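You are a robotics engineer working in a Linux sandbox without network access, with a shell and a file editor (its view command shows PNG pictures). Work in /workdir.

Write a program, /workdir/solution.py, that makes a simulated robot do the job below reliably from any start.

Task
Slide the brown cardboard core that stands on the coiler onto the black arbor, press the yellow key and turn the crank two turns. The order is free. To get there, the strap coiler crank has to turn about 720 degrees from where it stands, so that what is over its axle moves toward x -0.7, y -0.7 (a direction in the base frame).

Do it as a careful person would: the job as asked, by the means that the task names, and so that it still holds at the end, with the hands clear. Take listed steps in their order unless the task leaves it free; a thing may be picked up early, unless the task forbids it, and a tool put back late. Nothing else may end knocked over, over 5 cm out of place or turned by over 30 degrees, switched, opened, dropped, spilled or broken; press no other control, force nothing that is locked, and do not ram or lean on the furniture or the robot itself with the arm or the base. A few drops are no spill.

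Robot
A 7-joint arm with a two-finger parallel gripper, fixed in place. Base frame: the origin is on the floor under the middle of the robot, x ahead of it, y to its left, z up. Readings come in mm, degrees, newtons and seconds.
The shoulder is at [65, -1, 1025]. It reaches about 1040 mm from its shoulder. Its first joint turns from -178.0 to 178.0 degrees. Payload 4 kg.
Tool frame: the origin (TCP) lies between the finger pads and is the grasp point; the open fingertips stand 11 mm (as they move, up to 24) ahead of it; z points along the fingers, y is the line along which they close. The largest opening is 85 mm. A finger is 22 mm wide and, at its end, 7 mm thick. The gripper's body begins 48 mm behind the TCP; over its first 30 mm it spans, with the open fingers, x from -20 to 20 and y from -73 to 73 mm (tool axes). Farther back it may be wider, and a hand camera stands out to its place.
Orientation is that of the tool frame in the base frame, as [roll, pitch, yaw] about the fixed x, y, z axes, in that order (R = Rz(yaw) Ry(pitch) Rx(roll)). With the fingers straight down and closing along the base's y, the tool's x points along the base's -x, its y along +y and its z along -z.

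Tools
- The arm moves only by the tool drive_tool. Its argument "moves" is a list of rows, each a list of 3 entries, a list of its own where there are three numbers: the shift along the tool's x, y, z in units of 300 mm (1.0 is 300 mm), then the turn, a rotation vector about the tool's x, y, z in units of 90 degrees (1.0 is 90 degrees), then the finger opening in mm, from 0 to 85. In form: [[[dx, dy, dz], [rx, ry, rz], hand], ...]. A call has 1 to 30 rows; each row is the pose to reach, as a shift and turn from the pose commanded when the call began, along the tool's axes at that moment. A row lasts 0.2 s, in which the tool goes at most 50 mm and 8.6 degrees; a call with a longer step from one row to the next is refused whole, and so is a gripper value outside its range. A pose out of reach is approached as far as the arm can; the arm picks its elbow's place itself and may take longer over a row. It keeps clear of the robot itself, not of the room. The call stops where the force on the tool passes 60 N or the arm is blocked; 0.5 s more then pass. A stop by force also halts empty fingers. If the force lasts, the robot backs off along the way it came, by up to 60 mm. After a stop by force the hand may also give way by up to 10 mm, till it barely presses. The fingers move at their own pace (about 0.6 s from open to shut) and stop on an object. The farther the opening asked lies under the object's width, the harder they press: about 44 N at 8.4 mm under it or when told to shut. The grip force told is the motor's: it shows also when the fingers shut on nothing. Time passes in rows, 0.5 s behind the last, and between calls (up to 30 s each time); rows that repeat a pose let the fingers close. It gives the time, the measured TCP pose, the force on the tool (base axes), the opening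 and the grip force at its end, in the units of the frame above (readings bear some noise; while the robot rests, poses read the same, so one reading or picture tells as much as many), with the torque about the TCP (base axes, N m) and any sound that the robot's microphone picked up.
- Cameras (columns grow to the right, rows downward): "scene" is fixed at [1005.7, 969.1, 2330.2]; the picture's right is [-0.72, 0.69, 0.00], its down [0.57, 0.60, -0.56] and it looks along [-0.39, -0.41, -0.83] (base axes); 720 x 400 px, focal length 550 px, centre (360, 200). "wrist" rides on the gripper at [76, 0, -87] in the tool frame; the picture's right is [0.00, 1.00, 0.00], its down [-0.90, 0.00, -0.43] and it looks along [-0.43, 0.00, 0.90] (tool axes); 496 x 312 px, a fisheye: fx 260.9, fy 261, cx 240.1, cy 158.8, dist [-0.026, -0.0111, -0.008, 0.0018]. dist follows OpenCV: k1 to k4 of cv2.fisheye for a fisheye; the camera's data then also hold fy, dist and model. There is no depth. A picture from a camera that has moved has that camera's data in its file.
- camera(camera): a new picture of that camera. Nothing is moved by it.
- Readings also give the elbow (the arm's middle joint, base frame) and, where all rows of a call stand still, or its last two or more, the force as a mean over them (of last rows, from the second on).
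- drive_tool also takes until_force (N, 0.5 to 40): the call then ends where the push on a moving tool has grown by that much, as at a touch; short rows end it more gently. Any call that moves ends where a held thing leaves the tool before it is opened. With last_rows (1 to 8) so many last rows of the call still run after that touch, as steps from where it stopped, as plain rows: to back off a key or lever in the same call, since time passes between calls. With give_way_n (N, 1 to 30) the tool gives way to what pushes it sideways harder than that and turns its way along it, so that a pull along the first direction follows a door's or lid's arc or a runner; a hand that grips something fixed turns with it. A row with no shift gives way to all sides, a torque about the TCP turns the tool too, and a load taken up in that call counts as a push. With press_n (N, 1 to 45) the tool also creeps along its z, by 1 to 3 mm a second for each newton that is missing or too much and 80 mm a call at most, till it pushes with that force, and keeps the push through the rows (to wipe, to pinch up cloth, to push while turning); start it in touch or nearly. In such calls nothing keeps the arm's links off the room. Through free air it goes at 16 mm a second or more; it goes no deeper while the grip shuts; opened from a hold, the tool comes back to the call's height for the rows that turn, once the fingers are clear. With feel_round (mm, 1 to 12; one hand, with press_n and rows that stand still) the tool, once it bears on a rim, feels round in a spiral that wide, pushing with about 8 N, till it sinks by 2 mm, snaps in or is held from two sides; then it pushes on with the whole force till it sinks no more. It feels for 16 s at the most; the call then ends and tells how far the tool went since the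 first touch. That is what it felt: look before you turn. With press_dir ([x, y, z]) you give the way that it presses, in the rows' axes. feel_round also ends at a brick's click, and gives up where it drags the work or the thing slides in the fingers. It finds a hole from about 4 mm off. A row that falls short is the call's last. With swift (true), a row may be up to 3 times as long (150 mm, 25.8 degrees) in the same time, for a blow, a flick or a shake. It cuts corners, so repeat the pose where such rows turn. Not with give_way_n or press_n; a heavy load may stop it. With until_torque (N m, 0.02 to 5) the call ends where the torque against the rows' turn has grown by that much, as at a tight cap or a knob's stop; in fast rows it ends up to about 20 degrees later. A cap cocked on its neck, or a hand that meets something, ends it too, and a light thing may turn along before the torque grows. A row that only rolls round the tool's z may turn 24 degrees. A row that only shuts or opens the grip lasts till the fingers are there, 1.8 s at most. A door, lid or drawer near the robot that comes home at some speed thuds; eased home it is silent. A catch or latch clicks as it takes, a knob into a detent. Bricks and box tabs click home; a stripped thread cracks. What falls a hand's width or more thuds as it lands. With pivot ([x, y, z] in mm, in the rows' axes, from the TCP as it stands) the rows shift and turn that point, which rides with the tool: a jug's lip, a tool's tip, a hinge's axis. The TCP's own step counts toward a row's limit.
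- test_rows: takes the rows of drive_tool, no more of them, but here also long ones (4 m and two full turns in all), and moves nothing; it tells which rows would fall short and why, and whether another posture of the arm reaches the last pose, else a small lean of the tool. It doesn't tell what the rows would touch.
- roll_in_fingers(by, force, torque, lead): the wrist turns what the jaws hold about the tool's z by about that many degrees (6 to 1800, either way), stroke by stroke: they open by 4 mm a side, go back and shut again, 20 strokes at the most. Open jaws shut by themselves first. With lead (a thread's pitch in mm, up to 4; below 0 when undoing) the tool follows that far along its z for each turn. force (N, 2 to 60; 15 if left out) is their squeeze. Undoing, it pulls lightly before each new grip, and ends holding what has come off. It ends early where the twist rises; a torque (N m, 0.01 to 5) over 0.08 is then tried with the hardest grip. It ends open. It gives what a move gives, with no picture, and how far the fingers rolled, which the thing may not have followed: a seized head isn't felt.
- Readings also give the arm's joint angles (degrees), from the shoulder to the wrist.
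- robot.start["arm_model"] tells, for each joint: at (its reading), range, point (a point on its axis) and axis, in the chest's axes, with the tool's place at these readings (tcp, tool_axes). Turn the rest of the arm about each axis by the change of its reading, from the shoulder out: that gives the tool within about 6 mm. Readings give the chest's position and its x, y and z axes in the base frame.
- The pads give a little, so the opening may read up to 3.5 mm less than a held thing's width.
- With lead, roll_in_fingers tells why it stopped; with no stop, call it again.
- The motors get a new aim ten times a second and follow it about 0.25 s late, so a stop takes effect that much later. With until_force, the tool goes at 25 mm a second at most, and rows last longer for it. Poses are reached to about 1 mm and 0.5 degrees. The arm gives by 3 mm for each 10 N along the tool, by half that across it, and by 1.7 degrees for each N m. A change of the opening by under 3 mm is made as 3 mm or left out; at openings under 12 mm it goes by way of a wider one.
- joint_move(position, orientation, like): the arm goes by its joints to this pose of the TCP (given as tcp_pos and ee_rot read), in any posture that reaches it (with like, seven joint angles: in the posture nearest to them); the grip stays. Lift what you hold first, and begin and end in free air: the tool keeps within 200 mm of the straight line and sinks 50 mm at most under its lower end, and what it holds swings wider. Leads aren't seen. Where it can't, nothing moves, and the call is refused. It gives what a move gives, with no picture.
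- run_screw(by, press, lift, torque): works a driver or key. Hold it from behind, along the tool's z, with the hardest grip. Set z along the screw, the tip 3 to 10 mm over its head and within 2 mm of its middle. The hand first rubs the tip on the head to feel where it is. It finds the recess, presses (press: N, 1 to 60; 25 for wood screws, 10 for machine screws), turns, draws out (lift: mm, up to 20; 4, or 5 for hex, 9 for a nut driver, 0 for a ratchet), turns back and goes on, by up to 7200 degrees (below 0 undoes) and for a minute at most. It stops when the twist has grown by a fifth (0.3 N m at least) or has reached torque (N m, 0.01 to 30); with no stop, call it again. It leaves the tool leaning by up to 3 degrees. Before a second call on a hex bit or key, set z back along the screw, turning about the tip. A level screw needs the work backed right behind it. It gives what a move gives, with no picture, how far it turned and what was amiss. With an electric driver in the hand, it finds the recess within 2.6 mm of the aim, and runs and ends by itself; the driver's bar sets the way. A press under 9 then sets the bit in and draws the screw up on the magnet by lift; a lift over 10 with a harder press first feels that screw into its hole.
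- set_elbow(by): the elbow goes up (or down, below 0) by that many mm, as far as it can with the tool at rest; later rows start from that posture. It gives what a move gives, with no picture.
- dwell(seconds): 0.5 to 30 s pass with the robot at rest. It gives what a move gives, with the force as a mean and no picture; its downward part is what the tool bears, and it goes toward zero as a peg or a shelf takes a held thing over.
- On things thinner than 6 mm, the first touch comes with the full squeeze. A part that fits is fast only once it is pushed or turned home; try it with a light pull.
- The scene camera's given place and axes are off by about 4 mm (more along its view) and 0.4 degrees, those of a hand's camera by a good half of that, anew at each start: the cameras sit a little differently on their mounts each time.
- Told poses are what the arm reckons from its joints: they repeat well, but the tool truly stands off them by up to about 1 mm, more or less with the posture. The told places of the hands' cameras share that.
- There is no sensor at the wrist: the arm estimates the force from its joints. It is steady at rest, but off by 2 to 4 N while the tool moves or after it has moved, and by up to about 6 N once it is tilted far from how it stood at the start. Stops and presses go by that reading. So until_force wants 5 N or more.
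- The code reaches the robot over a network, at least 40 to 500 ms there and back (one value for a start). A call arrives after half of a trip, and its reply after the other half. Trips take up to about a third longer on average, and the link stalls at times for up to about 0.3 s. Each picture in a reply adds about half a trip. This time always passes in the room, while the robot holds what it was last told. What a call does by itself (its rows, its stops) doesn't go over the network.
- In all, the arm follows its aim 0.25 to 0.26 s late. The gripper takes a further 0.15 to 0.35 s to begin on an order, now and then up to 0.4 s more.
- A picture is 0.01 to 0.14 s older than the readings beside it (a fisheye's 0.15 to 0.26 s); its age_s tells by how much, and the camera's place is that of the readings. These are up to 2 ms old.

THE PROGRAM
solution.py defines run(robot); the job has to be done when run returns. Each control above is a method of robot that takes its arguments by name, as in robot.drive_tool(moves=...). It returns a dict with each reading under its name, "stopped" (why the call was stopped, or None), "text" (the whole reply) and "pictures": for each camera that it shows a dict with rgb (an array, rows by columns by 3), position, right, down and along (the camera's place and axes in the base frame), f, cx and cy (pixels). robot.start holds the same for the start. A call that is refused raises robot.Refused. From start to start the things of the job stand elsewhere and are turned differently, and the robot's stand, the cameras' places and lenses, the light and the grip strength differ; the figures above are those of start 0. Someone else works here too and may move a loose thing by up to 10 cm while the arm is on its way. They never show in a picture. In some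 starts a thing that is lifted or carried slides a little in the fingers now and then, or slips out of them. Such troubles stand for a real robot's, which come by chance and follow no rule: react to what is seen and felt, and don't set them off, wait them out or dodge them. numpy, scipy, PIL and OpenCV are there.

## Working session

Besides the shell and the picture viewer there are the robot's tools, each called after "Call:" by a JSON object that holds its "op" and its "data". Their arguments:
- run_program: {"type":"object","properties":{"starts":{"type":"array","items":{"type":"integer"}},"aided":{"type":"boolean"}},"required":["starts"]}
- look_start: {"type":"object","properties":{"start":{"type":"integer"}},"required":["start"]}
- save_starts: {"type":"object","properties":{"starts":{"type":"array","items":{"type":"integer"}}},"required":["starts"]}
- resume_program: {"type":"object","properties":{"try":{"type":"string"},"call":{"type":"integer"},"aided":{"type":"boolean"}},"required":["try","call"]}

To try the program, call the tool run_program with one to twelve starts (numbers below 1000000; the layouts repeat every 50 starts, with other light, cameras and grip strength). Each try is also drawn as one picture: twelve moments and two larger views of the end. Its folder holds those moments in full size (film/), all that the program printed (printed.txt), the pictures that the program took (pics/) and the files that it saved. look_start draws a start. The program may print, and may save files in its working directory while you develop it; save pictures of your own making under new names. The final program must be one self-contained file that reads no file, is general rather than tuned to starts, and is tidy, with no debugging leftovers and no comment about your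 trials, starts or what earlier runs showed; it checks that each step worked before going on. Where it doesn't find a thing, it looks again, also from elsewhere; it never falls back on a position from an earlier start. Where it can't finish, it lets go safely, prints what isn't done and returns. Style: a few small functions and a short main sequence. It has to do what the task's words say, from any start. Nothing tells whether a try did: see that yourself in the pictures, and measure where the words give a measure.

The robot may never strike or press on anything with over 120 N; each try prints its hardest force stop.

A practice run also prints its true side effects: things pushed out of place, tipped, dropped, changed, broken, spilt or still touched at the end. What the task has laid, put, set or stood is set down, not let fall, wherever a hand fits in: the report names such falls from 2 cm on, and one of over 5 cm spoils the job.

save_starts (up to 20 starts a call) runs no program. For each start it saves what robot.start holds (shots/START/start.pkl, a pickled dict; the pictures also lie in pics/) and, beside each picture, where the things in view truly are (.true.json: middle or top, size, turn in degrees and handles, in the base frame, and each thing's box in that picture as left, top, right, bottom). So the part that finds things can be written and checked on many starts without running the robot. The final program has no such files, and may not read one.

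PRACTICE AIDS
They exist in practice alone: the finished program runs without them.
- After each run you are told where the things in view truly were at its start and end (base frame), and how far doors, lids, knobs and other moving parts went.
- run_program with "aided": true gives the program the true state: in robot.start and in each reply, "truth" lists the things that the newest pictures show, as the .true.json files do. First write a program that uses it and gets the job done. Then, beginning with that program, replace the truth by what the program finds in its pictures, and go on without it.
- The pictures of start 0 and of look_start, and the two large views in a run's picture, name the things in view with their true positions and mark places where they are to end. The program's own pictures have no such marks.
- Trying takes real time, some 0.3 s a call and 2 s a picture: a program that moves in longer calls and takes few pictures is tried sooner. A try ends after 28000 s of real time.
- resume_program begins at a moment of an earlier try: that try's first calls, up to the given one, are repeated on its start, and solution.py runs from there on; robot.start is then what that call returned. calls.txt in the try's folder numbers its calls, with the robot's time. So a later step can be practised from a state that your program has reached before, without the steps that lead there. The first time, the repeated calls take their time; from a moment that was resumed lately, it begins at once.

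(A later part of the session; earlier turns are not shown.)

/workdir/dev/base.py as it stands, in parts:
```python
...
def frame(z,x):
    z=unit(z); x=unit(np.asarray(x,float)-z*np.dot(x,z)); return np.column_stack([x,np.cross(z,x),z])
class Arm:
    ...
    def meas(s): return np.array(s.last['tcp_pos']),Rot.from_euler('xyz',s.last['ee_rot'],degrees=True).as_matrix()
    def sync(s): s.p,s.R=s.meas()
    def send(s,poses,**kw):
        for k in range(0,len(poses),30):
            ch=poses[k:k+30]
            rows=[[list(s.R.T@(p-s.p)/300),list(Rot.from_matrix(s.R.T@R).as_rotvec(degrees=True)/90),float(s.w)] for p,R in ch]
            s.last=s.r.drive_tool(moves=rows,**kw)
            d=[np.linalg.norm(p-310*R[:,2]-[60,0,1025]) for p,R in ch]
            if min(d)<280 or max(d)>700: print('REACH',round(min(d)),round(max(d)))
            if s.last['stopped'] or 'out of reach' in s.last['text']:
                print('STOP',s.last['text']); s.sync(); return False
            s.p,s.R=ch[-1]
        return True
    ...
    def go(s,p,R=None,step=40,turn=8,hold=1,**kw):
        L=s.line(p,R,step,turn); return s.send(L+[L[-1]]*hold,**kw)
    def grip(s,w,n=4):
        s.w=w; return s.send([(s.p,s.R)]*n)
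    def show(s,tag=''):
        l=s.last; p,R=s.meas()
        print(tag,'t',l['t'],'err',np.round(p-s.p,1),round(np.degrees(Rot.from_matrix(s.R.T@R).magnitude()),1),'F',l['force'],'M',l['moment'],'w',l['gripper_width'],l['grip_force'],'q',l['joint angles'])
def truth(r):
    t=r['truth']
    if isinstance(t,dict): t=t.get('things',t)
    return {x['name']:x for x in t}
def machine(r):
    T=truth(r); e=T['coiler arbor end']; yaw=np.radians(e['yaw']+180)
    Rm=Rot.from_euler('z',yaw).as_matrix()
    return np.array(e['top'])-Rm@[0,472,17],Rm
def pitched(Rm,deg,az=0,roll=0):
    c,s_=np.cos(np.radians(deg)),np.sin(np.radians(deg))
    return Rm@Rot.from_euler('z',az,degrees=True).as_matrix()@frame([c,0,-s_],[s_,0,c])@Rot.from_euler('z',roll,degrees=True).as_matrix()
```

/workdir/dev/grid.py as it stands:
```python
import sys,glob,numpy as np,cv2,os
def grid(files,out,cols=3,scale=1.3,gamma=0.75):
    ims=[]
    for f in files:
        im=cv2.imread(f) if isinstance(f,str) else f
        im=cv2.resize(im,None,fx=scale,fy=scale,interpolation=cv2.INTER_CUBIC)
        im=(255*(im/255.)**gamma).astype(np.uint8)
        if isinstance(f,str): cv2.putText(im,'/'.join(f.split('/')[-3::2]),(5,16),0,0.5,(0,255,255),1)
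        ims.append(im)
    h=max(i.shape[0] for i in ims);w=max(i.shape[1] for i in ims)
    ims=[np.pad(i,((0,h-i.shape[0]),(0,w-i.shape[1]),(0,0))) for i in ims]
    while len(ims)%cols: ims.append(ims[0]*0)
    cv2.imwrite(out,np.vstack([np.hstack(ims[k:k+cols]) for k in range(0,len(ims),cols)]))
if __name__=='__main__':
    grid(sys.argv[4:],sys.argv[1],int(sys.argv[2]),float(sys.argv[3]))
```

```bash
cd /workdir; head -13 runs/009_start5/printed.txt; python3 dev/grid.py pics/g.png 4 1.0 $(ls runs/009_start5/pics/*wrist.png | tail -n +2)
```

```text
over t 9.9 err [ 0.1 -0.1  0. ] 0.0 F [-1.1, 1.7, -1.9] M [0.01, -0.14, -0.12] w 85.2 0.0 q [57.3, 22.3, 4.5, 73.9, 2.0, 59.0, -9.1]
pre0 t 14.5 err [ 0.1  0.7 -0.8] 0.2 F [-1.0, 3.6, -3.7] M [0.26, -0.15, -0.56] w 85.2 0.2 q [109.5, 53.3, 41.7, 80.5, 55.3, 53.1, -115.7]
pre t 16.9 err [ 0.7 -0.3 -0.3] 0.3 F [0.3, 3.1, -4.6] M [0.26, -0.17, -0.53] w 85.2 0.1 q [109.4, 59.6, 38.0, 82.8, 58.2, 52.7, -126.1]
at t 21.1 err [ 1.  -0.5 -0.3] 0.3 F [-0.8, 2.7, -3.0] M [0.27, -0.09, -0.52] w 85.2 0.0 q [104.2, 62.8, 39.0, 80.9, 60.1, 47.6, -127.4]
at t 21.1 err [ 1.  -0.5 -0.3] 0.3 F [-0.8, 2.7, -3.0] M [0.27, -0.09, -0.52] w 85.2 0.0 q [104.2, 62.8, 39.0, 80.9, 60.1, 47.6, -127.4]
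grip t 25.0 err [ 0.7 -0.3 -0.4] 0.3 F [-0.7, 2.7, -3.0] M [0.28, -0.08, -0.51] w 51.1 6.7 q [104.2, 62.8, 39.0, 80.9, 60.1, 47.6, -127.4]
lift t 27.8 err [ 0.1 -0.5 -0.4] 0.2 F [-1.5, 3.5, -4.5] M [0.22, -0.21, -0.64] w 51.1 7.0 q [104.1, 55.5, 38.8, 80.1, 59.5, 50.3, -119.5]
mid t 32.6 err [ 0.3  0.5 -1.3] 0.4 F [-1.5, 3.5, -2.7] M [0.49, 0.12, -0.62] w 50.8 6.7 q [107.2, 48.7, 23.5, 84.6, 78.2, 45.3, -30.0]
A t 35.3 err [ 0.7 -0.5 -1.8] 0.4 F [0.0, 5.5, -3.4] M [0.35, 0.21, -0.77] w 50.8 6.9 q [109.1, 65.7, 22.0, 76.6, 78.1, 47.8, -40.5]
A2 t 37.7 err [ 0.4 -0.3 -2. ] 0.4 F [-0.5, 2.1, -3.8] M [0.5, -0.02, -0.37] w 50.8 6.8 q [108.1, 67.6, 16.5, 68.4, 75.8, 53.8, -34.1]
B t 40.2 err [ 0.3 -1.1 -1.9] 0.4 F [-1.3, 3.1, -3.4] M [0.52, 0.0, -0.52] w 50.8 6.0 q [108.3, 71.6, 14.0, 57.0, 71.6, 58.6, -26.3]
C t 42.6 err [ 0.6 -0.5 -1.3] 0.4 F [-0.9, 3.0, -2.3] M [0.31, 0.2, -0.59] w 50.8 7.0 q [103.9, 71.8, 12.9, 48.7, 70.0, 58.5, -17.6]
D t 45.2 err [ 0.7  0.2 -1.2] 0.3 F [-1.4, 2.9, -3.7] M [0.54, 0.04, -0.56] w 50.8 7.2 q [107.1, 78.1, 14.7, 51.9, 71.5, 57.7, -27.9]
```

View /workdir/pics/g.png

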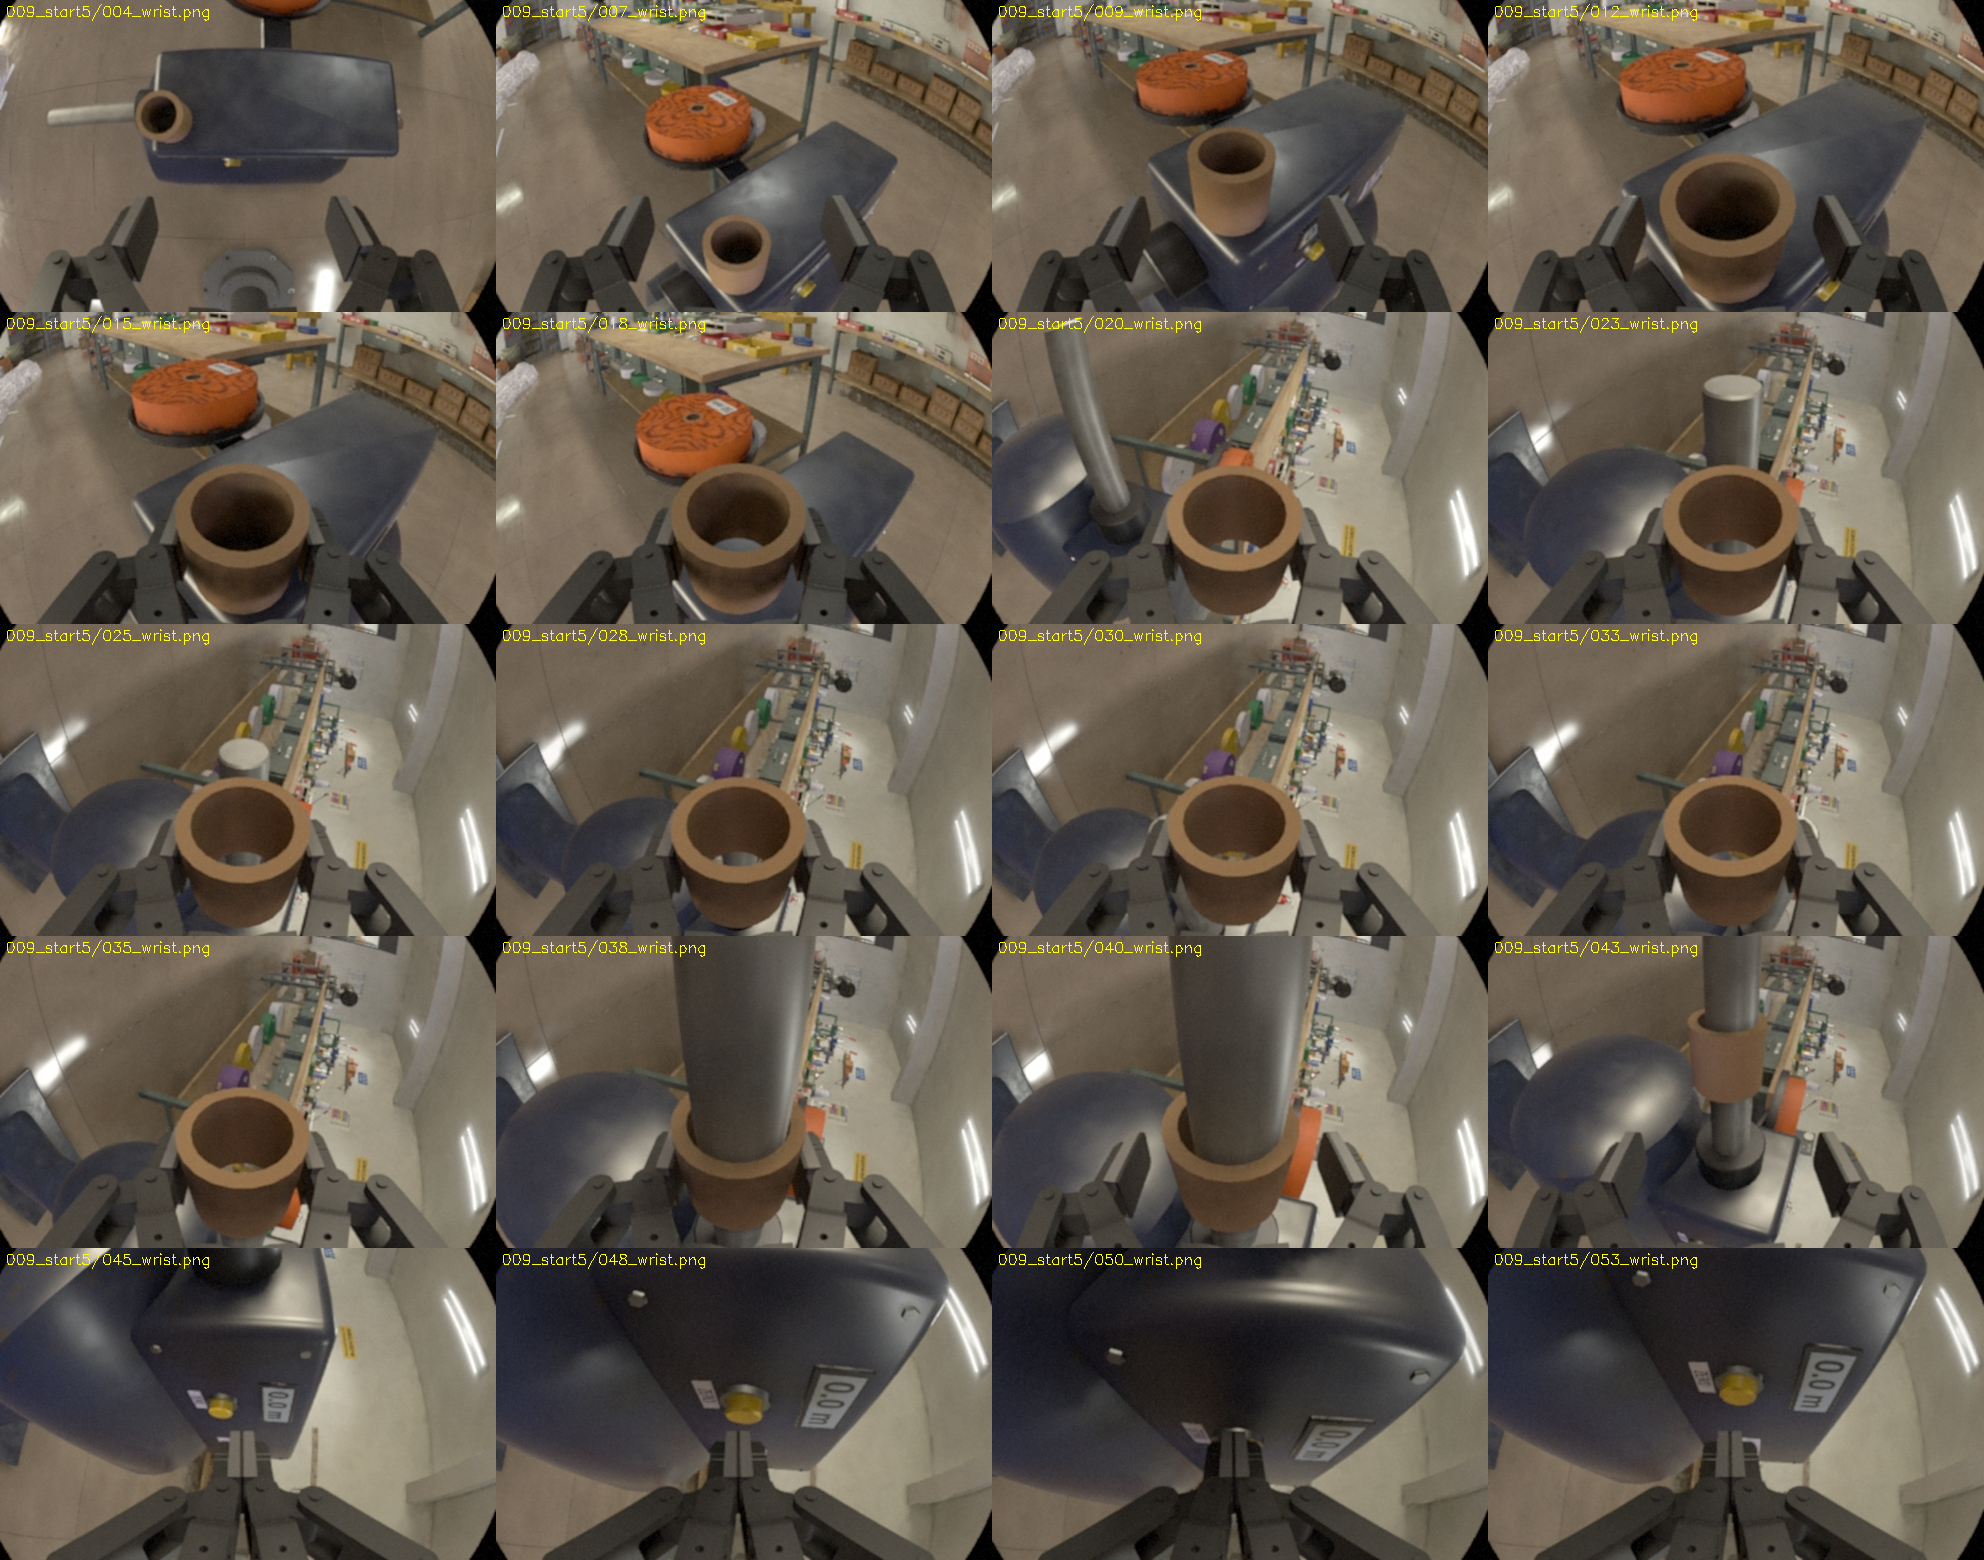

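View /workdir/runs/009_start5/film.png

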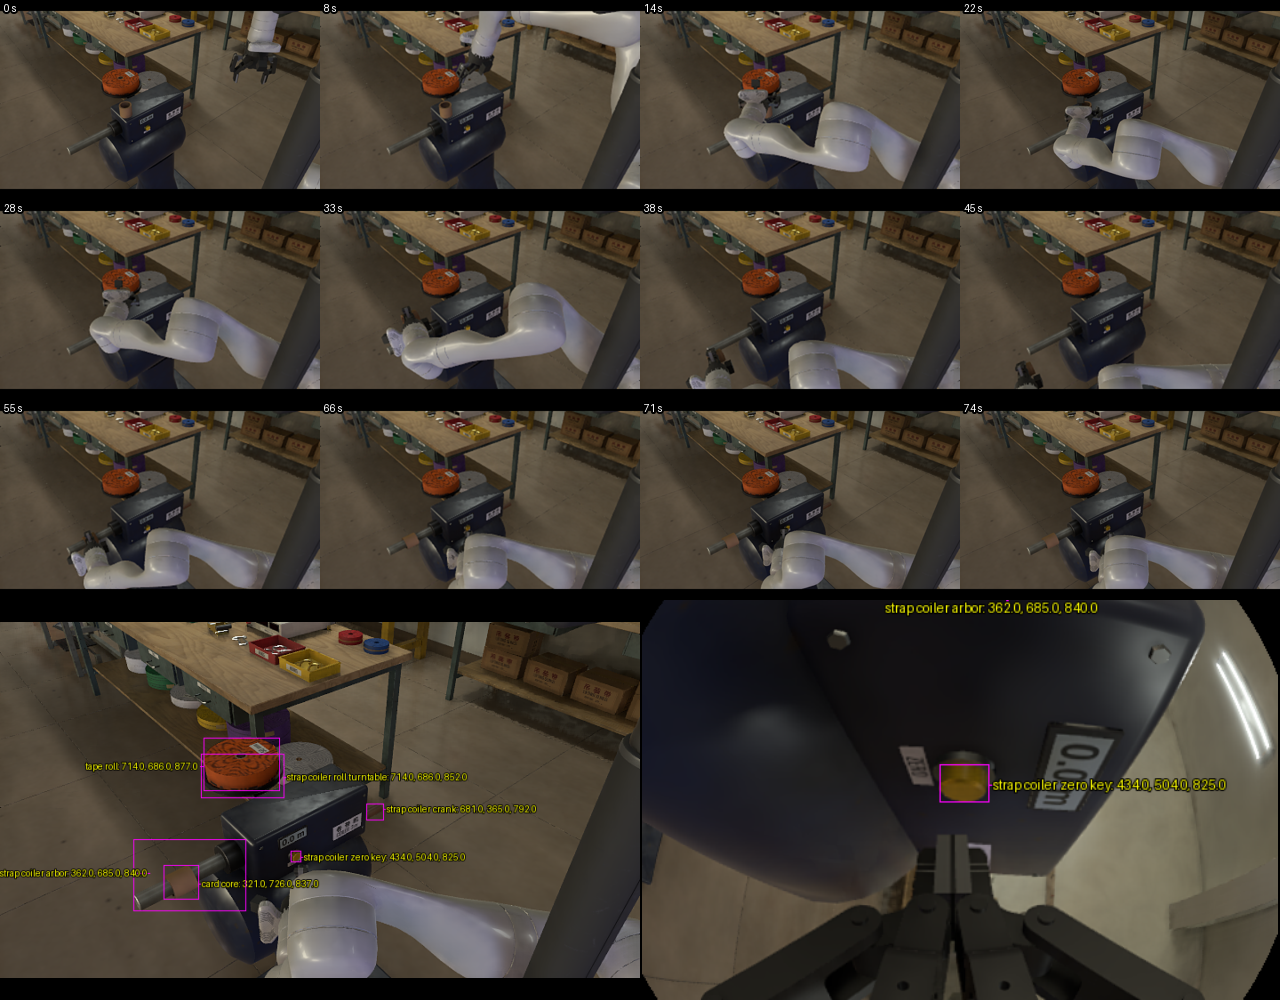

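```bash
cd /workdir; cat dev/base.py > solution.py; cat >> solution.py <<'E'
def run(robot):
    A=Arm(robot); O,Rm=machine(robot.start); W=lambda *v:O+Rm@np.array(v,float)
    log=[]
    def pic(tag,cam='wrist'):
        r=robot.camera(camera=cam); T=truth(r)
        log.append((tag,{k:v for k,v in r.items()})); pickle.dump((O,Rm,robot.start,log),open('log.pkl','wb'))
        c=T.get('card core')
        if c and tag in('over','pre','grip','lift','ins','back'): print(tag,r['t'],np.round(Rm.T@(c['centre']-O)),c['tilt'],np.round(A.meas()[1].T@(c['centre']-A.meas()[0])),r['gripper_width'],r['grip_force'])
        return T
    R=pitched(Rm,65); ov=W(-100,220,260)
    r=robot.joint_move(position=list(ov),orientation=list(Rot.from_matrix(R).as_euler('xyz',degrees=True)),like=[45,10,0,90,0,50,0])
    A.last=r; A.sync(); A.go(A.p,hold=1)
    core=np.array(pic('over')['card core']['centre'])
    R=pitched(Rm,15,-40)
    for k in range(3):
        A.go(core+[0,0,55]-R[:,2]*50,R); old=core; core=np.array(pic('pre')['card core']['centre'])
        if np.linalg.norm(core-old)<10: break
    A.go(core+[0,0,3]-R[:,2]*3,R,step=15,until_force=8)
    A.grip(43,1); pic('grip')
    A.go(A.p+[0,0,35],step=20); pic('lift')
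    ph=np.radians(15); e=np.radians(20)
    d=Rm@[np.cos(e),0,-np.sin(e)]; a=Rm[:,1]
    Ri=frame(d*np.cos(ph)-a*np.sin(ph),a); y=Ri[:,1]
    A.go(W(-20,400,135),R); A.go(W(-40,500,110),Ri)
    A.go(W(0,525,0)-d*65+y*45,Ri); pic('A1')
    A.go(W(0,525,0)-d*65-y*45,Ri); pic('A2')
    A.go(W(0,605,0)-d*65,Ri,hold=0)
    A.go(W(0,600,0),Ri); T=pic('ins')
    if 'card core' in T and A.last['gripper_width']>46:
        off=np.array(T['card core']['centre'])-A.meas()[0]
        A.go(W(0,600,0)-off,Ri)
        A.go(W(0,465,0)-off,Ri,step=10,until_force=8); T=pic('in')
        A.grip(85,1)
        A.go(A.p-d*90,step=25); pic('back')
    Rk=pitched(Rm,0,-35)
    tip=Rk@[0,-7,24]; 
    A.w=0
    A.go(W(-140,380,10),Rk,hold=0)
    A.go(W(-83-25,232,-15)-tip,Rk); pic('prekey')
    A.go(W(-83+14,232,-15)-tip,Rk,step=4,until_force=20); print([k for k in A.last if k!='truth'],Rm.T@(A.meas()[0]+tip-O))
    A.go(W(-83-30,232,-15)-tip,Rk,hold=0); print('heard' in A.last['text'])
    A.go(W(-130,400,40),pitched(Rm,15,-30),hold=0); A.w=85
    A.go(W(-90,400,200),pitched(Rm,50,-10),hold=0)
    A.go(W(-100,150,250),pitched(Rm,65),hold=0)
    G=lambda phi:pitched(Rm,phi,0,90)@Rot.from_euler('y',-5,degrees=True).as_matrix()
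    R=G(45)
    A.go(W(-110,-100,200),R,hold=0)
    A.go(W(0,-110,0)-140*R[:,2],R); pic('crank'); A.show()
E
sed -i "s/print('STOP',s.last\['text'\])/print('STOP',[l for l in s.last['text'].split('\\\\n') if l.startswith(('stopped','out of','heard','force'))])/" solution.py dev/base.py; grep -n STOP solution.py
```

```text
20:                print('STOP',[l for l in s.last['text'].split('\n') if l.startswith(('stopped','out of','heard','force'))]); s.sync(); return False
```

Call:
{"op": "run_program", "data": {"starts": [0,2,4,9,11,12,14,18,21,25,36,47], "aided": true}}

```text
start 0: the program crashed; ended at 7 s after 3 calls; force stops 0; side effects: none; picture: runs/010_start0/film.png
truly, at the start (base frame, mm): card core middle [532.0, 365.0, 935.0], turned 12.0 degrees; coiler arbor end top [318.0, 587.0, 857.0], turned -135.0 degrees; strap coiler zero key middle [434.0, 363.0, 825.0], slid to -0.0 (shut 0.0, open 5.0); strap coiler crank middle [681.0, 224.0, 792.0], turned to 0.0 degrees (shut 0.0, open 360.0); strap coiler arbor middle [362.0, 543.0, 840.0], turned to 0.0 degrees (shut 0.0, open 360.0)
truly, at the end (base frame, mm): card core middle [532.0, 365.0, 935.0], turned 12.0 degrees; coiler arbor end top [318.0, 587.0, 857.0], turned -135.0 degrees; strap coiler zero key middle [434.0, 363.0, 825.0], slid to -0.0 (shut 0.0, open 5.0); strap coiler crank middle [681.0, 224.0, 792.0], turned to 0.0 degrees (shut 0.0, open 360.0); strap coiler arbor middle [362.0, 543.0, 840.0], turned to 0.0 degrees (shut 0.0, open 360.0); tape roll middle [714.0, 544.0, 877.0], turned 45.0 degrees; strap coiler roll turntable middle [714.0, 544.0, 852.0], turned to -0.0 degrees (shut 0.0, open 360.0)
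truly, parts that move: strap coiler zero key slides from 0 (shut) to 5 (open) mm: -0 at the start, -0 to -0 on the way, -0 at the end; strap coiler crank turns from 0 (shut) to 360 (open) degrees: 0 at the start, 0 to 0 on the way, 0 at the end; strap coiler arbor turns from 0 (shut) to 360 (open) degrees: 0 at the start, 0 to 0 on the way, 0 at the end; strap coiler roll turntable turns from 0 (shut) to 360 (open) degrees: -0 at the start, -0 to -0 on the way, -0 at the end
Traceback (most recent call last):
  File "solution.py", line 59, in run
    core=np.array(pic('over')['card core']['centre'])
                  ~~~^^^^^^^^
  File "solution.py", line 54, in pic
    if c and tag in('over','pre','grip','lift','ins','back'): print(tag,r['t'],np.round(Rm.T@(c['centre']-O)),c['tilt'],np.round(A.meas()[1].T@(c['centre']-A.meas()[0])),r['gripper_width'],r['grip_force'])
                                                                        ~^^^^^
KeyError: 't'

start 2: the program crashed; ended at 10 s after 3 calls; force stops 0; side effects: none; picture: runs/010_start2/film.png
truly, at the start (base frame, mm): card core middle [419.0, 475.0, 935.0], turned -178.0 degrees; coiler arbor end top [283.0, 622.0, 857.0], turned -135.0 degrees; strap coiler zero key middle [398.0, 398.0, 825.0], slid to -0.0 (shut 0.0, open 5.0); strap coiler crank middle [646.0, 259.0, 792.0], turned to 0.0 degrees (shut 0.0, open 360.0)
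truly, at the end (base frame, mm): card core middle [419.0, 475.0, 935.0], turned -178.0 degrees; coiler arbor end top [283.0, 622.0, 857.0], turned -135.0 degrees; strap coiler zero key middle [398.0, 398.0, 825.0], slid to -0.0 (shut 0.0, open 5.0); strap coiler crank middle [646.0, 259.0, 792.0], turned to 0.0 degrees (shut 0.0, open 360.0); strap coiler arbor middle [327.0, 579.0, 840.0], turned to 0.0 degrees (shut 0.0, open 360.0); tape roll middle [679.0, 580.0, 877.0], turned 45.0 degrees; strap coiler roll turntable middle [679.0, 580.0, 852.0], turned to -0.0 degrees (shut 0.0, open 360.0)
truly, parts that move: strap coiler zero key slides from 0 (shut) to 5 (open) mm: -0 at the start, -0 to -0 on the way, -0 at the end; strap coiler crank turns from 0 (shut) to 360 (open) degrees: 0 at the start, 0 to 0 on the way, 0 at the end; strap coiler arbor turns from 0 (shut) to 360 (open) degrees: 0 at the start, 0 to 0 on the way, 0 at the end; strap coiler roll turntable turns from 0 (shut) to 360 (open) degrees: -0 at the start, -0 to -0 on the way, -0 at the end
Traceback (most recent call last):
  File "solution.py", line 59, in run
    core=np.array(pic('over')['card core']['centre'])
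                  ~~~^^^^^^^^
  File "solution.py", line 54, in pic
    if c and tag in('over','pre','grip','lift','ins','back'): print(tag,r['t'],np.round(Rm.T@(c['centre']-O)),c['tilt'],np.round(A.meas()[1].T@(c['centre']-A.meas()[0])),r['gripper_width'],r['grip_force'])
                                                                        ~^^^^^
KeyError: 't'

start 4: the program crashed; ended at 10 s after 3 calls; force stops 0; side effects: none; picture: runs/010_start4/film.png
truly, at the start (base frame, mm): card core middle [573.0, 368.0, 935.0], turned 4.0 degrees; coiler arbor end top [248.0, 658.0, 857.0], turned -135.0 degrees; strap coiler zero key middle [363.0, 433.0, 825.0], slid to -0.0 (shut 0.0, open 5.0); strap coiler crank middle [611.0, 294.0, 792.0], turned to 0.0 degrees (shut 0.0, open 360.0)
truly, at the end (base frame, mm): card core middle [573.0, 368.0, 935.0], turned 4.0 degrees; coiler arbor end top [248.0, 658.0, 857.0], turned -135.0 degrees; strap coiler zero key middle [363.0, 433.0, 825.0], slid to -0.0 (shut 0.0, open 5.0); strap coiler crank middle [611.0, 294.0, 792.0], turned to 0.0 degrees (shut 0.0, open 360.0); strap coiler arbor middle [291.0, 614.0, 840.0], turned to 0.0 degrees (shut 0.0, open 360.0); tape roll middle [644.0, 615.0, 877.0], turned 45.0 degrees; strap coiler roll turntable middle [644.0, 615.0, 852.0], turned to -0.0 degrees (shut 0.0, open 360.0)
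truly, parts that move: strap coiler zero key slides from 0 (shut) to 5 (open) mm: -0 at the start, -0 to -0 on the way, -0 at the end; strap coiler crank turns from 0 (shut) to 360 (open) degrees: 0 at the start, 0 to 0 on the way, 0 at the end; strap coiler arbor turns from 0 (shut) to 360 (open) degrees: 0 at the start, 0 to 0 on the way, 0 at the end; strap coiler roll turntable turns from 0 (shut) to 360 (open) degrees: -0 at the start, -0 to -0 on the way, -0 at the end
Traceback (most recent call last):
  File "solution.py", line 59, in run
    core=np.array(pic('over')['card core']['centre'])
                  ~~~^^^^^^^^
  File "solution.py", line 54, in pic
    if c and tag in('over','pre','grip','lift','ins','back'): print(tag,r['t'],np.round(Rm.T@(c['centre']-O)),c['tilt'],np.round(A.meas()[1].T@(c['centre']-A.meas()[0])),r['gripper_width'],r['grip_force'])
                                                                        ~^^^^^
KeyError: 't'

start 9: the program crashed; ended at 7 s after 3 calls; force stops 0; side effects: none; picture: runs/010_start9/film.png
truly, at the start (base frame, mm): card core middle [408.0, 511.0, 935.0], turned -35.0 degrees; coiler arbor end top [318.0, 658.0, 857.0], turned -135.0 degrees; strap coiler zero key middle [433.0, 433.0, 825.0], slid to -0.0 (shut 0.0, open 5.0); strap coiler crank middle [681.0, 294.0, 792.0], turned to 0.0 degrees (shut 0.0, open 360.0); strap coiler arbor middle [362.0, 614.0, 840.0], turned to 0.0 degrees (shut 0.0, open 360.0)
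truly, at the end (base frame, mm): card core middle [408.0, 511.0, 935.0], turned -35.0 degrees; coiler arbor end top [318.0, 658.0, 857.0], turned -135.0 degrees; strap coiler zero key middle [433.0, 433.0, 825.0], slid to -0.0 (shut 0.0, open 5.0); strap coiler crank middle [681.0, 294.0, 792.0], turned to 0.0 degrees (shut 0.0, open 360.0); strap coiler arbor middle [362.0, 614.0, 840.0], turned to 0.0 degrees (shut 0.0, open 360.0); tape roll middle [714.0, 615.0, 877.0], turned 45.0 degrees; strap coiler roll turntable middle [714.0, 615.0, 852.0], turned to -0.0 degrees (shut 0.0, open 360.0)
truly, parts that move: strap coiler zero key slides from 0 (shut) to 5 (open) mm: -0 at the start, -0 to -0 on the way, -0 at the end; strap coiler crank turns from 0 (shut) to 360 (open) degrees: 0 at the start, 0 to 0 on the way, 0 at the end; strap coiler arbor turns from 0 (shut) to 360 (open) degrees: 0 at the start, 0 to 0 on the way, 0 at the end; strap coiler roll turntable turns from 0 (shut) to 360 (open) degrees: -0 at the start, -0 to -0 on the way, -0 at the end
Traceback (most recent call last):
  File "solution.py", line 59, in run
    core=np.array(pic('over')['card core']['centre'])
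                  ~~~^^^^^^^^
  File "solution.py", line 54, in pic
    if c and tag in('over','pre','grip','lift','ins','back'): print(tag,r['t'],np.round(Rm.T@(c['centre']-O)),c['tilt'],np.round(A.meas()[1].T@(c['centre']-A.meas()[0])),r['gripper_width'],r['grip_force'])
                                                                        ~^^^^^
KeyError: 't'

start 11: the program crashed; ended at 8 s after 3 calls; force stops 0; side effects: none; picture: runs/010_start11/film.png
truly, at the start (base frame, mm): card core middle [649.0, 387.0, 935.0], turned 67.0 degrees; coiler arbor end top [354.0, 622.0, 857.0], turned -135.0 degrees; strap coiler zero key middle [469.0, 398.0, 825.0], slid to -0.0 (shut 0.0, open 5.0); strap coiler crank middle [717.0, 259.0, 792.0], turned to 0.0 degrees (shut 0.0, open 360.0)
truly, at the end (base frame, mm): card core middle [649.0, 387.0, 935.0], turned 67.0 degrees; coiler arbor end top [354.0, 622.0, 857.0], turned -135.0 degrees; strap coiler zero key middle [469.0, 398.0, 825.0], slid to -0.0 (shut 0.0, open 5.0); strap coiler crank middle [717.0, 259.0, 792.0], turned to 0.0 degrees (shut 0.0, open 360.0); strap coiler arbor middle [397.0, 579.0, 840.0], turned to 0.0 degrees (shut 0.0, open 360.0); tape roll middle [750.0, 580.0, 877.0], turned 45.0 degrees; strap coiler roll turntable middle [750.0, 580.0, 852.0], turned to -0.0 degrees (shut 0.0, open 360.0)
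truly, parts that move: strap coiler zero key slides from 0 (shut) to 5 (open) mm: -0 at the start, -0 to -0 on the way, -0 at the end; strap coiler crank turns from 0 (shut) to 360 (open) degrees: 0 at the start, 0 to 0 on the way, 0 at the end; strap coiler arbor turns from 0 (shut) to 360 (open) degrees: 0 at the start, 0 to 0 on the way, 0 at the end; strap coiler roll turntable turns from 0 (shut) to 360 (open) degrees: -0 at the start, -0 to -0 on the way, -0 at the end
Traceback (most recent call last):
  File "solution.py", line 59, in run
    core=np.array(pic('over')['card core']['centre'])
                  ~~~^^^^^^^^
  File "solution.py", line 54, in pic
    if c and tag in('over','pre','grip','lift','ins','back'): print(tag,r['t'],np.round(Rm.T@(c['centre']-O)),c['tilt'],np.round(A.meas()[1].T@(c['centre']-A.meas()[0])),r['gripper_width'],r['grip_force'])
                                                                        ~^^^^^
KeyError: 't'

start 12: the program crashed; ended at 9 s after 3 calls; force stops 0; side effects: none; picture: runs/010_start12/film.png
truly, at the start (base frame, mm): card core middle [391.0, 479.0, 935.0], turned -7.0 degrees; coiler arbor end top [283.0, 622.0, 857.0], turned -135.0 degrees; strap coiler zero key middle [398.0, 398.0, 825.0], slid to -0.0 (shut 0.0, open 5.0); strap coiler crank middle [646.0, 259.0, 792.0], turned to 0.0 degrees (shut 0.0, open 360.0); strap coiler arbor middle [327.0, 579.0, 840.0], turned to 0.0 degrees (shut 0.0, open 360.0)
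truly, at the end (base frame, mm): card core middle [391.0, 479.0, 935.0], turned -7.0 degrees; coiler arbor end top [283.0, 622.0, 857.0], turned -135.0 degrees; strap coiler zero key middle [398.0, 398.0, 825.0], slid to -0.0 (shut 0.0, open 5.0); strap coiler crank middle [646.0, 259.0, 792.0], turned to 0.0 degrees (shut 0.0, open 360.0); strap coiler arbor middle [327.0, 579.0, 840.0], turned to 0.0 degrees (shut 0.0, open 360.0); tape roll middle [679.0, 580.0, 877.0], turned 45.0 degrees; strap coiler roll turntable middle [679.0, 580.0, 852.0], turned to -0.0 degrees (shut 0.0, open 360.0)
truly, parts that move: strap coiler zero key slides from 0 (shut) to 5 (open) mm: -0 at the start, -0 to -0 on the way, -0 at the end; strap coiler crank turns from 0 (shut) to 360 (open) degrees: 0 at the start, 0 to 0 on the way, 0 at the end; strap coiler arbor turns from 0 (shut) to 360 (open) degrees: 0 at the start, 0 to 0 on the way, 0 at the end; strap coiler roll turntable turns from 0 (shut) to 360 (open) degrees: -0 at the start, -0 to -0 on the way, -0 at the end
Traceback (most recent call last):
  File "solution.py", line 59, in run
    core=np.array(pic('over')['card core']['centre'])
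                  ~~~^^^^^^^^
  File "solution.py", line 54, in pic
    if c and tag in('over','pre','grip','lift','ins','back'): print(tag,r['t'],np.round(Rm.T@(c['centre']-O)),c['tilt'],np.round(A.meas()[1].T@(c['centre']-A.meas()[0])),r['gripper_width'],r['grip_force'])
                                                                        ~^^^^^
KeyError: 't'

start 14: the program crashed; ended at 10 s after 3 calls; force stops 0; side effects: none; picture: runs/010_start14/film.png
truly, at the start (base frame, mm): card core middle [765.0, -32.0, 935.0], turned -110.0 degrees; coiler arbor end top [740.0, 190.0, 857.0], turned 180.0 degrees; strap coiler zero key middle [663.0, -50.0, 825.0], slid to -0.0 (shut 0.0, open 5.0); strap coiler crank middle [740.0, -324.0, 792.0], turned to 0.0 degrees (shut 0.0, open 360.0)
truly, at the end (base frame, mm): card core middle [765.0, -32.0, 935.0], turned -110.0 degrees; coiler arbor end top [740.0, 190.0, 857.0], turned 180.0 degrees; strap coiler zero key middle [663.0, -50.0, 825.0], slid to -0.0 (shut 0.0, open 5.0); strap coiler crank middle [740.0, -324.0, 792.0], turned to 0.0 degrees (shut 0.0, open 360.0); strap coiler arbor middle [740.0, 128.0, 840.0], turned to 0.0 degrees (shut 0.0, open 360.0); tape roll middle [990.0, -120.0, 877.0], turned 0.0 degrees; strap coiler roll turntable middle [990.0, -120.0, 852.0], turned to -0.0 degrees (shut 0.0, open 360.0)
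truly, parts that move: strap coiler zero key slides from 0 (shut) to 5 (open) mm: -0 at the start, -0 to -0 on the way, -0 at the end; strap coiler crank turns from 0 (shut) to 360 (open) degrees: 0 at the start, 0 to 0 on the way, 0 at the end; strap coiler arbor turns from 0 (shut) to 360 (open) degrees: 0 at the start, 0 to 0 on the way, 0 at the end; strap coiler roll turntable turns from 0 (shut) to 360 (open) degrees: -0 at the start, -0 to -0 on the way, -0 at the end
Traceback (most recent call last):
  File "solution.py", line 59, in run
    core=np.array(pic('over')['card core']['centre'])
                  ~~~^^^^^^^^
  File "solution.py", line 54, in pic
    if c and tag in('over','pre','grip','lift','ins','back'): print(tag,r['t'],np.round(Rm.T@(c['centre']-O)),c['tilt'],np.round(A.meas()[1].T@(c['centre']-A.meas()[0])),r['gripper_width'],r['grip_force'])
                                                                        ~^^^^^
KeyError: 't'

start 18: the program crashed; ended at 9 s after 3 calls; force stops 0; side effects: none; picture: runs/010_start18/film.png
truly, at the start (base frame, mm): card core middle [538.0, 500.0, 935.0], turned -143.0 degrees; coiler arbor end top [389.0, 658.0, 857.0], turned -135.0 degrees; strap coiler zero key middle [504.0, 433.0, 825.0], slid to -0.0 (shut 0.0, open 5.0); strap coiler crank middle [752.0, 294.0, 792.0], turned to 0.0 degrees (shut 0.0, open 360.0)
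truly, at the end (base frame, mm): card core middle [538.0, 500.0, 935.0], turned -143.0 degrees; coiler arbor end top [389.0, 658.0, 857.0], turned -135.0 degrees; strap coiler zero key middle [504.0, 433.0, 825.0], slid to -0.0 (shut 0.0, open 5.0); strap coiler crank middle [752.0, 294.0, 792.0], turned to 0.0 degrees (shut 0.0, open 360.0); strap coiler arbor middle [433.0, 614.0, 840.0], turned to 0.0 degrees (shut 0.0, open 360.0); tape roll middle [785.0, 615.0, 877.0], turned 45.0 degrees; strap coiler roll turntable middle [785.0, 615.0, 852.0], turned to -0.0 degrees (shut 0.0, open 360.0)
truly, parts that move: strap coiler zero key slides from 0 (shut) to 5 (open) mm: -0 at the start, -0 to -0 on the way, -0 at the end; strap coiler crank turns from 0 (shut) to 360 (open) degrees: 0 at the start, 0 to 0 on the way, 0 at the end; strap coiler arbor turns from 0 (shut) to 360 (open) degrees: 0 at the start, 0 to 0 on the way, 0 at the end; strap coiler roll turntable turns from 0 (shut) to 360 (open) degrees: -0 at the start, -0 to -0 on the way, -0 at the end
Traceback (most recent call last):
  File "solution.py", line 59, in run
    core=np.array(pic('over')['card core']['centre'])
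                  ~~~^^^^^^^^
  File "solution.py", line 54, in pic
    if c and tag in('over','pre','grip','lift','ins','back'): print(tag,r['t'],np.round(Rm.T@(c['centre']-O)),c['tilt'],np.round(A.meas()[1].T@(c['centre']-A.meas()[0])),r['gripper_width'],r['grip_force'])
                                                                        ~^^^^^
KeyError: 't'

start 21: the program crashed; ended at 9 s after 3 calls; force stops 0; side effects: none; picture: runs/010_start21/film.png
truly, at the start (base frame, mm): card core middle [617.0, 374.0, 935.0], turned -37.0 degrees; coiler arbor end top [354.0, 693.0, 857.0], turned -135.0 degrees; strap coiler zero key middle [469.0, 469.0, 825.0], slid to -0.0 (shut 0.0, open 5.0); strap coiler crank middle [717.0, 330.0, 792.0], turned to 0.0 degrees (shut 0.0, open 360.0)
truly, at the end (base frame, mm): card core middle [617.0, 374.0, 935.0], turned -37.0 degrees; coiler arbor end top [354.0, 693.0, 857.0], turned -135.0 degrees; strap coiler zero key middle [469.0, 469.0, 825.0], slid to -0.0 (shut 0.0, open 5.0); strap coiler arbor middle [397.0, 649.0, 840.0], turned to 0.0 degrees (shut 0.0, open 360.0); tape roll middle [750.0, 650.0, 877.0], turned 45.0 degrees; strap coiler roll turntable middle [750.0, 650.0, 852.0], turned to -0.0 degrees (shut 0.0, open 360.0)
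truly, parts that move: strap coiler zero key slides from 0 (shut) to 5 (open) mm: -0 at the start, -0 to -0 on the way, -0 at the end; strap coiler crank turns from 0 (shut) to 360 (open) degrees: 0 at the start, 0 to 0 on the way, 0 at the end; strap coiler arbor turns from 0 (shut) to 360 (open) degrees: 0 at the start, 0 to 0 on the way, 0 at the end; strap coiler roll turntable turns from 0 (shut) to 360 (open) degrees: -0 at the start, -0 to -0 on the way, -0 at the end
Traceback (most recent call last):
  File "solution.py", line 59, in run
    core=np.array(pic('over')['card core']['centre'])
                  ~~~^^^^^^^^
  File "solution.py", line 54, in pic
    if c and tag in('over','pre','grip','lift','ins','back'): print(tag,r['t'],np.round(Rm.T@(c['centre']-O)),c['tilt'],np.round(A.meas()[1].T@(c['centre']-A.meas()[0])),r['gripper_width'],r['grip_force'])
                                                                        ~^^^^^
KeyError: 't'

start 25: the program crashed; ended at 9 s after 3 calls; force stops 0; side effects: none; picture: runs/010_start25/film.png
truly, at the start (base frame, mm): card core middle [665.0, 416.0, 935.0], turned 122.0 degrees; coiler arbor end top [354.0, 693.0, 857.0], turned -135.0 degrees; strap coiler zero key middle [469.0, 469.0, 825.0], slid to -0.0 (shut 0.0, open 5.0); strap coiler crank middle [717.0, 330.0, 792.0], turned to 0.0 degrees (shut 0.0, open 360.0)
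truly, at the end (base frame, mm): card core middle [665.0, 416.0, 935.0], turned 122.0 degrees; coiler arbor end top [354.0, 693.0, 857.0], turned -135.0 degrees; strap coiler zero key middle [469.0, 469.0, 825.0], slid to -0.0 (shut 0.0, open 5.0); strap coiler crank middle [717.0, 330.0, 792.0], turned to 0.0 degrees (shut 0.0, open 360.0); strap coiler arbor middle [397.0, 649.0, 840.0], turned to 0.0 degrees (shut 0.0, open 360.0); tape roll middle [750.0, 650.0, 877.0], turned 45.0 degrees; strap coiler roll turntable middle [750.0, 650.0, 852.0], turned to -0.0 degrees (shut 0.0, open 360.0)
truly, parts that move: strap coiler zero key slides from 0 (shut) to 5 (open) mm: -0 at the start, -0 to -0 on the way, -0 at the end; strap coiler crank turns from 0 (shut) to 360 (open) degrees: 0 at the start, 0 to 0 on the way, 0 at the end; strap coiler arbor turns from 0 (shut) to 360 (open) degrees: 0 at the start, 0 to 0 on the way, 0 at the end; strap coiler roll turntable turns from 0 (shut) to 360 (open) degrees: -0 at the start, -0 to -0 on the way, -0 at the end
Traceback (most recent call last):
  File "solution.py", line 59, in run
    core=np.array(pic('over')['card core']['centre'])
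                  ~~~^^^^^^^^
  File "solution.py", line 54, in pic
    if c and tag in('over','pre','grip','lift','ins','back'): print(tag,r['t'],np.round(Rm.T@(c['centre']-O)),c['tilt'],np.round(A.meas()[1].T@(c['centre']-A.meas()[0])),r['gripper_width'],r['grip_force'])
                                                                        ~^^^^^
KeyError: 't'

start 36: the program crashed; ended at 10 s after 3 calls; force stops 0; side effects: none; picture: runs/010_start36/film.png
truly, at the start (base frame, mm): card core middle [726.0, -74.0, 935.0], turned 159.0 degrees; coiler arbor end top [690.0, 290.0, 857.0], turned 180.0 degrees; strap coiler zero key middle [613.0, 50.0, 825.0], slid to -0.0 (shut 0.0, open 5.0); strap coiler crank middle [690.0, -224.0, 792.0], turned to 0.0 degrees (shut 0.0, open 360.0)
truly, at the end (base frame, mm): card core middle [726.0, -74.0, 935.0], turned 159.0 degrees; coiler arbor end top [690.0, 290.0, 857.0], turned 180.0 degrees; strap coiler zero key middle [613.0, 50.0, 825.0], slid to -0.0 (shut 0.0, open 5.0); strap coiler crank middle [690.0, -224.0, 792.0], turned to 0.0 degrees (shut 0.0, open 360.0); strap coiler arbor middle [690.0, 228.0, 840.0], turned to 0.0 degrees (shut 0.0, open 360.0); tape roll middle [940.0, -20.0, 877.0], turned 0.0 degrees; strap coiler roll turntable middle [940.0, -20.0, 852.0], turned to -0.0 degrees (shut 0.0, open 360.0)
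truly, parts that move: strap coiler zero key slides from 0 (shut) to 5 (open) mm: -0 at the start, -0 to -0 on the way, -0 at the end; strap coiler crank turns from 0 (shut) to 360 (open) degrees: 0 at the start, 0 to 0 on the way, 0 at the end; strap coiler arbor turns from 0 (shut) to 360 (open) degrees: 0 at the start, 0 to 0 on the way, 0 at the end; strap coiler roll turntable turns from 0 (shut) to 360 (open) degrees: -0 at the start, -0 to -0 on the way, -0 at the end
Traceback (most recent call last):
  File "solution.py", line 59, in run
    core=np.array(pic('over')['card core']['centre'])
                  ~~~^^^^^^^^
  File "solution.py", line 54, in pic
    if c and tag in('over','pre','grip','lift','ins','back'): print(tag,r['t'],np.round(Rm.T@(c['centre']-O)),c['tilt'],np.round(A.meas()[1].T@(c['centre']-A.meas()[0])),r['gripper_width'],r['grip_force'])
                                                                        ~^^^^^
KeyError: 't'

start 47: the program crashed; ended at 11 s after 3 calls; force stops 0; side effects: none; picture: runs/010_start47/film.png
truly, at the start (base frame, mm): card core middle [733.0, 15.0, 935.0], turned 173.0 degrees; coiler arbor end top [690.0, 190.0, 857.0], turned 180.0 degrees; strap coiler zero key middle [613.0, -50.0, 825.0], slid to -0.0 (shut 0.0, open 5.0)
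truly, at the end (base frame, mm): card core middle [733.0, 15.0, 935.0], turned 173.0 degrees; coiler arbor end top [690.0, 190.0, 857.0], turned 180.0 degrees; strap coiler zero key middle [613.0, -50.0, 825.0], slid to -0.0 (shut 0.0, open 5.0); strap coiler crank middle [690.0, -324.0, 792.0], turned to 0.0 degrees (shut 0.0, open 360.0); strap coiler arbor middle [690.0, 128.0, 840.0], turned to 0.0 degrees (shut 0.0, open 360.0); tape roll middle [940.0, -120.0, 877.0], turned 0.0 degrees; strap coiler roll turntable middle [940.0, -120.0, 852.0], turned to -0.0 degrees (shut 0.0, open 360.0)
truly, parts that move: strap coiler zero key slides from 0 (shut) to 5 (open) mm: -0 at the start, -0 to -0 on the way, -0 at the end; strap coiler arbor turns from 0 (shut) to 360 (open) degrees: 0 at the start, 0 to 0 on the way, 0 at the end; strap coiler roll turntable turns from 0 (shut) to 360 (open) degrees: -0 at the start, -0 to -0 on the way, -0 at the end; strap coiler crank turns from 0 (shut) to 360 (open) degrees: 0 at the start, 0 to 0 on the way, 0 at the end
Traceback (most recent call last):
  File "solution.py", line 59, in run
    core=np.array(pic('over')['card core']['centre'])
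                  ~~~^^^^^^^^
  File "solution.py", line 54, in pic
    if c and tag in('over','pre','grip','lift','ins','back'): print(tag,r['t'],np.round(Rm.T@(c['centre']-O)),c['tilt'],np.round(A.meas()[1].T@(c['centre']-A.meas()[0])),r['gripper_width'],r['grip_force'])
                                                                        ~^^^^^
KeyError: 't'
```

```bash
cd /workdir; sed -i "s/r\['t'\]/A.last['t']/; s/r\['gripper_width'\],r\['grip_force'\]/A.last['gripper_width'],A.last['grip_force']/; s/log.append((tag,{k:v for k,v in r.items()}))/log.append((tag,dict(r),dict(A.last)))/; s/pickle.dump((O,Rm,robot.start,log)/pickle.dump((O,Rm,dict(robot.start),log)/" solution.py; cp solution.py dev/collect.py
```

```text
(no output)
```

Call:
{"op": "run_program", "data": {"starts": [2], "aided": true}}

```text
start 2: the program ran to its end; ended at 62 s after 36 calls; force stops 0; side effects: none; picture: runs/011_start2/film.png
truly, at the start (base frame, mm): card core middle [419.0, 475.0, 935.0], turned -178.0 degrees; coiler arbor end top [283.0, 622.0, 857.0], turned -135.0 degrees; strap coiler zero key middle [398.0, 398.0, 825.0], slid to -0.0 (shut 0.0, open 5.0); strap coiler crank middle [646.0, 259.0, 792.0], turned to 0.0 degrees (shut 0.0, open 360.0)
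truly, at the end (base frame, mm): coiler arbor end top [283.0, 622.0, 857.0], turned -135.0 degrees; strap coiler zero key middle [398.0, 398.0, 825.0], slid to -0.0 (shut 0.0, open 5.0); strap coiler crank middle [646.0, 259.0, 792.0], turned to -0.0 degrees (shut 0.0, open 360.0)
truly, parts that move: strap coiler zero key slides from 0 (shut) to 5 (open) mm: -0 at the start, -0 to -0 on the way, -0 at the end; strap coiler crank turns from 0 (shut) to 360 (open) degrees: 0 at the start, 0 to 0 on the way, -0 at the end; strap coiler arbor turns from 0 (shut) to 360 (open) degrees: 0 at the start, 0 to 0 on the way, -0 at the end; strap coiler roll turntable turns from 0 (shut) to 360 (open) degrees: -0 at the start, -0 to -0 on the way, -0 at the end
over 9.2 [ -8. 272.  95.] 0 [ 15. -52. 188.] 85.3 0.0
pre 14.0 [ -8. 272.  95.] 0 [-55.   0.  63.] 85.3 0.1
grip 21.7 [ -6. 272.  95.] 0 [-3.  0.  4.] 48.1 24.7
lift 23.4 [ -7. 273. 131.] 0 [-4. -0.  3.] 48.1 24.9
ins 35.6 [  6. 596.   1.] 89 [-3.  1.  4.] 48.1 25.0
STOP ['force: [-1.5, -1.5, -1.0]', "stopped in row 3: the force on the tool changed by as much as was asked; the commanded pose now lies on the row's line, as far along as the tool got"]
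back 42.3 [  57.  332. -775.] 90 [-147. -710.  462.] 85.3 0.1
STOP ['force: [-1.8, -3.0, -0.3]', "out of reach, approached as far as the arm can: row 1 (row 1: the arm would meet the robot's body; short by 36.0 mm and 0.0 degrees)"]
STOP ['force: [-2.1, -2.7, -0.9]', "out of reach, approached as far as the arm can: row 2 (row 2: the arm would meet the robot's body; short by 7.0 mm and 0.0 degrees)"]
['stopped', 'text', 't', 'tcp_pos', 'ee_rot', 'force', 'moment', 'gripper_width', 'grip_force', 'joint angles', 'elbow', 'out of reach, approached as far as the arm can', "joints allow a turn about the tool's z of", 'chest position', 'chest axes', 'pictures'] [-116.1910372   371.62008421    9.7       ]
STOP ['force: [-2.2, -2.8, -0.9]', "out of reach, approached as far as the arm can: row 1 (row 1: the arm would meet the robot's body; short by 35.0 mm and 0.0 degrees)"]
False
 t 62.0 err [-0.8 -1.9 -0.3] 0.1 F [-0.5, -0.5, -1.6] M [0.35, -0.01, 0.04] w 85.3 0.0 q [-38.3, 43.4, -51.9, 103.2, -10.9, 18.1, -29.5]
```

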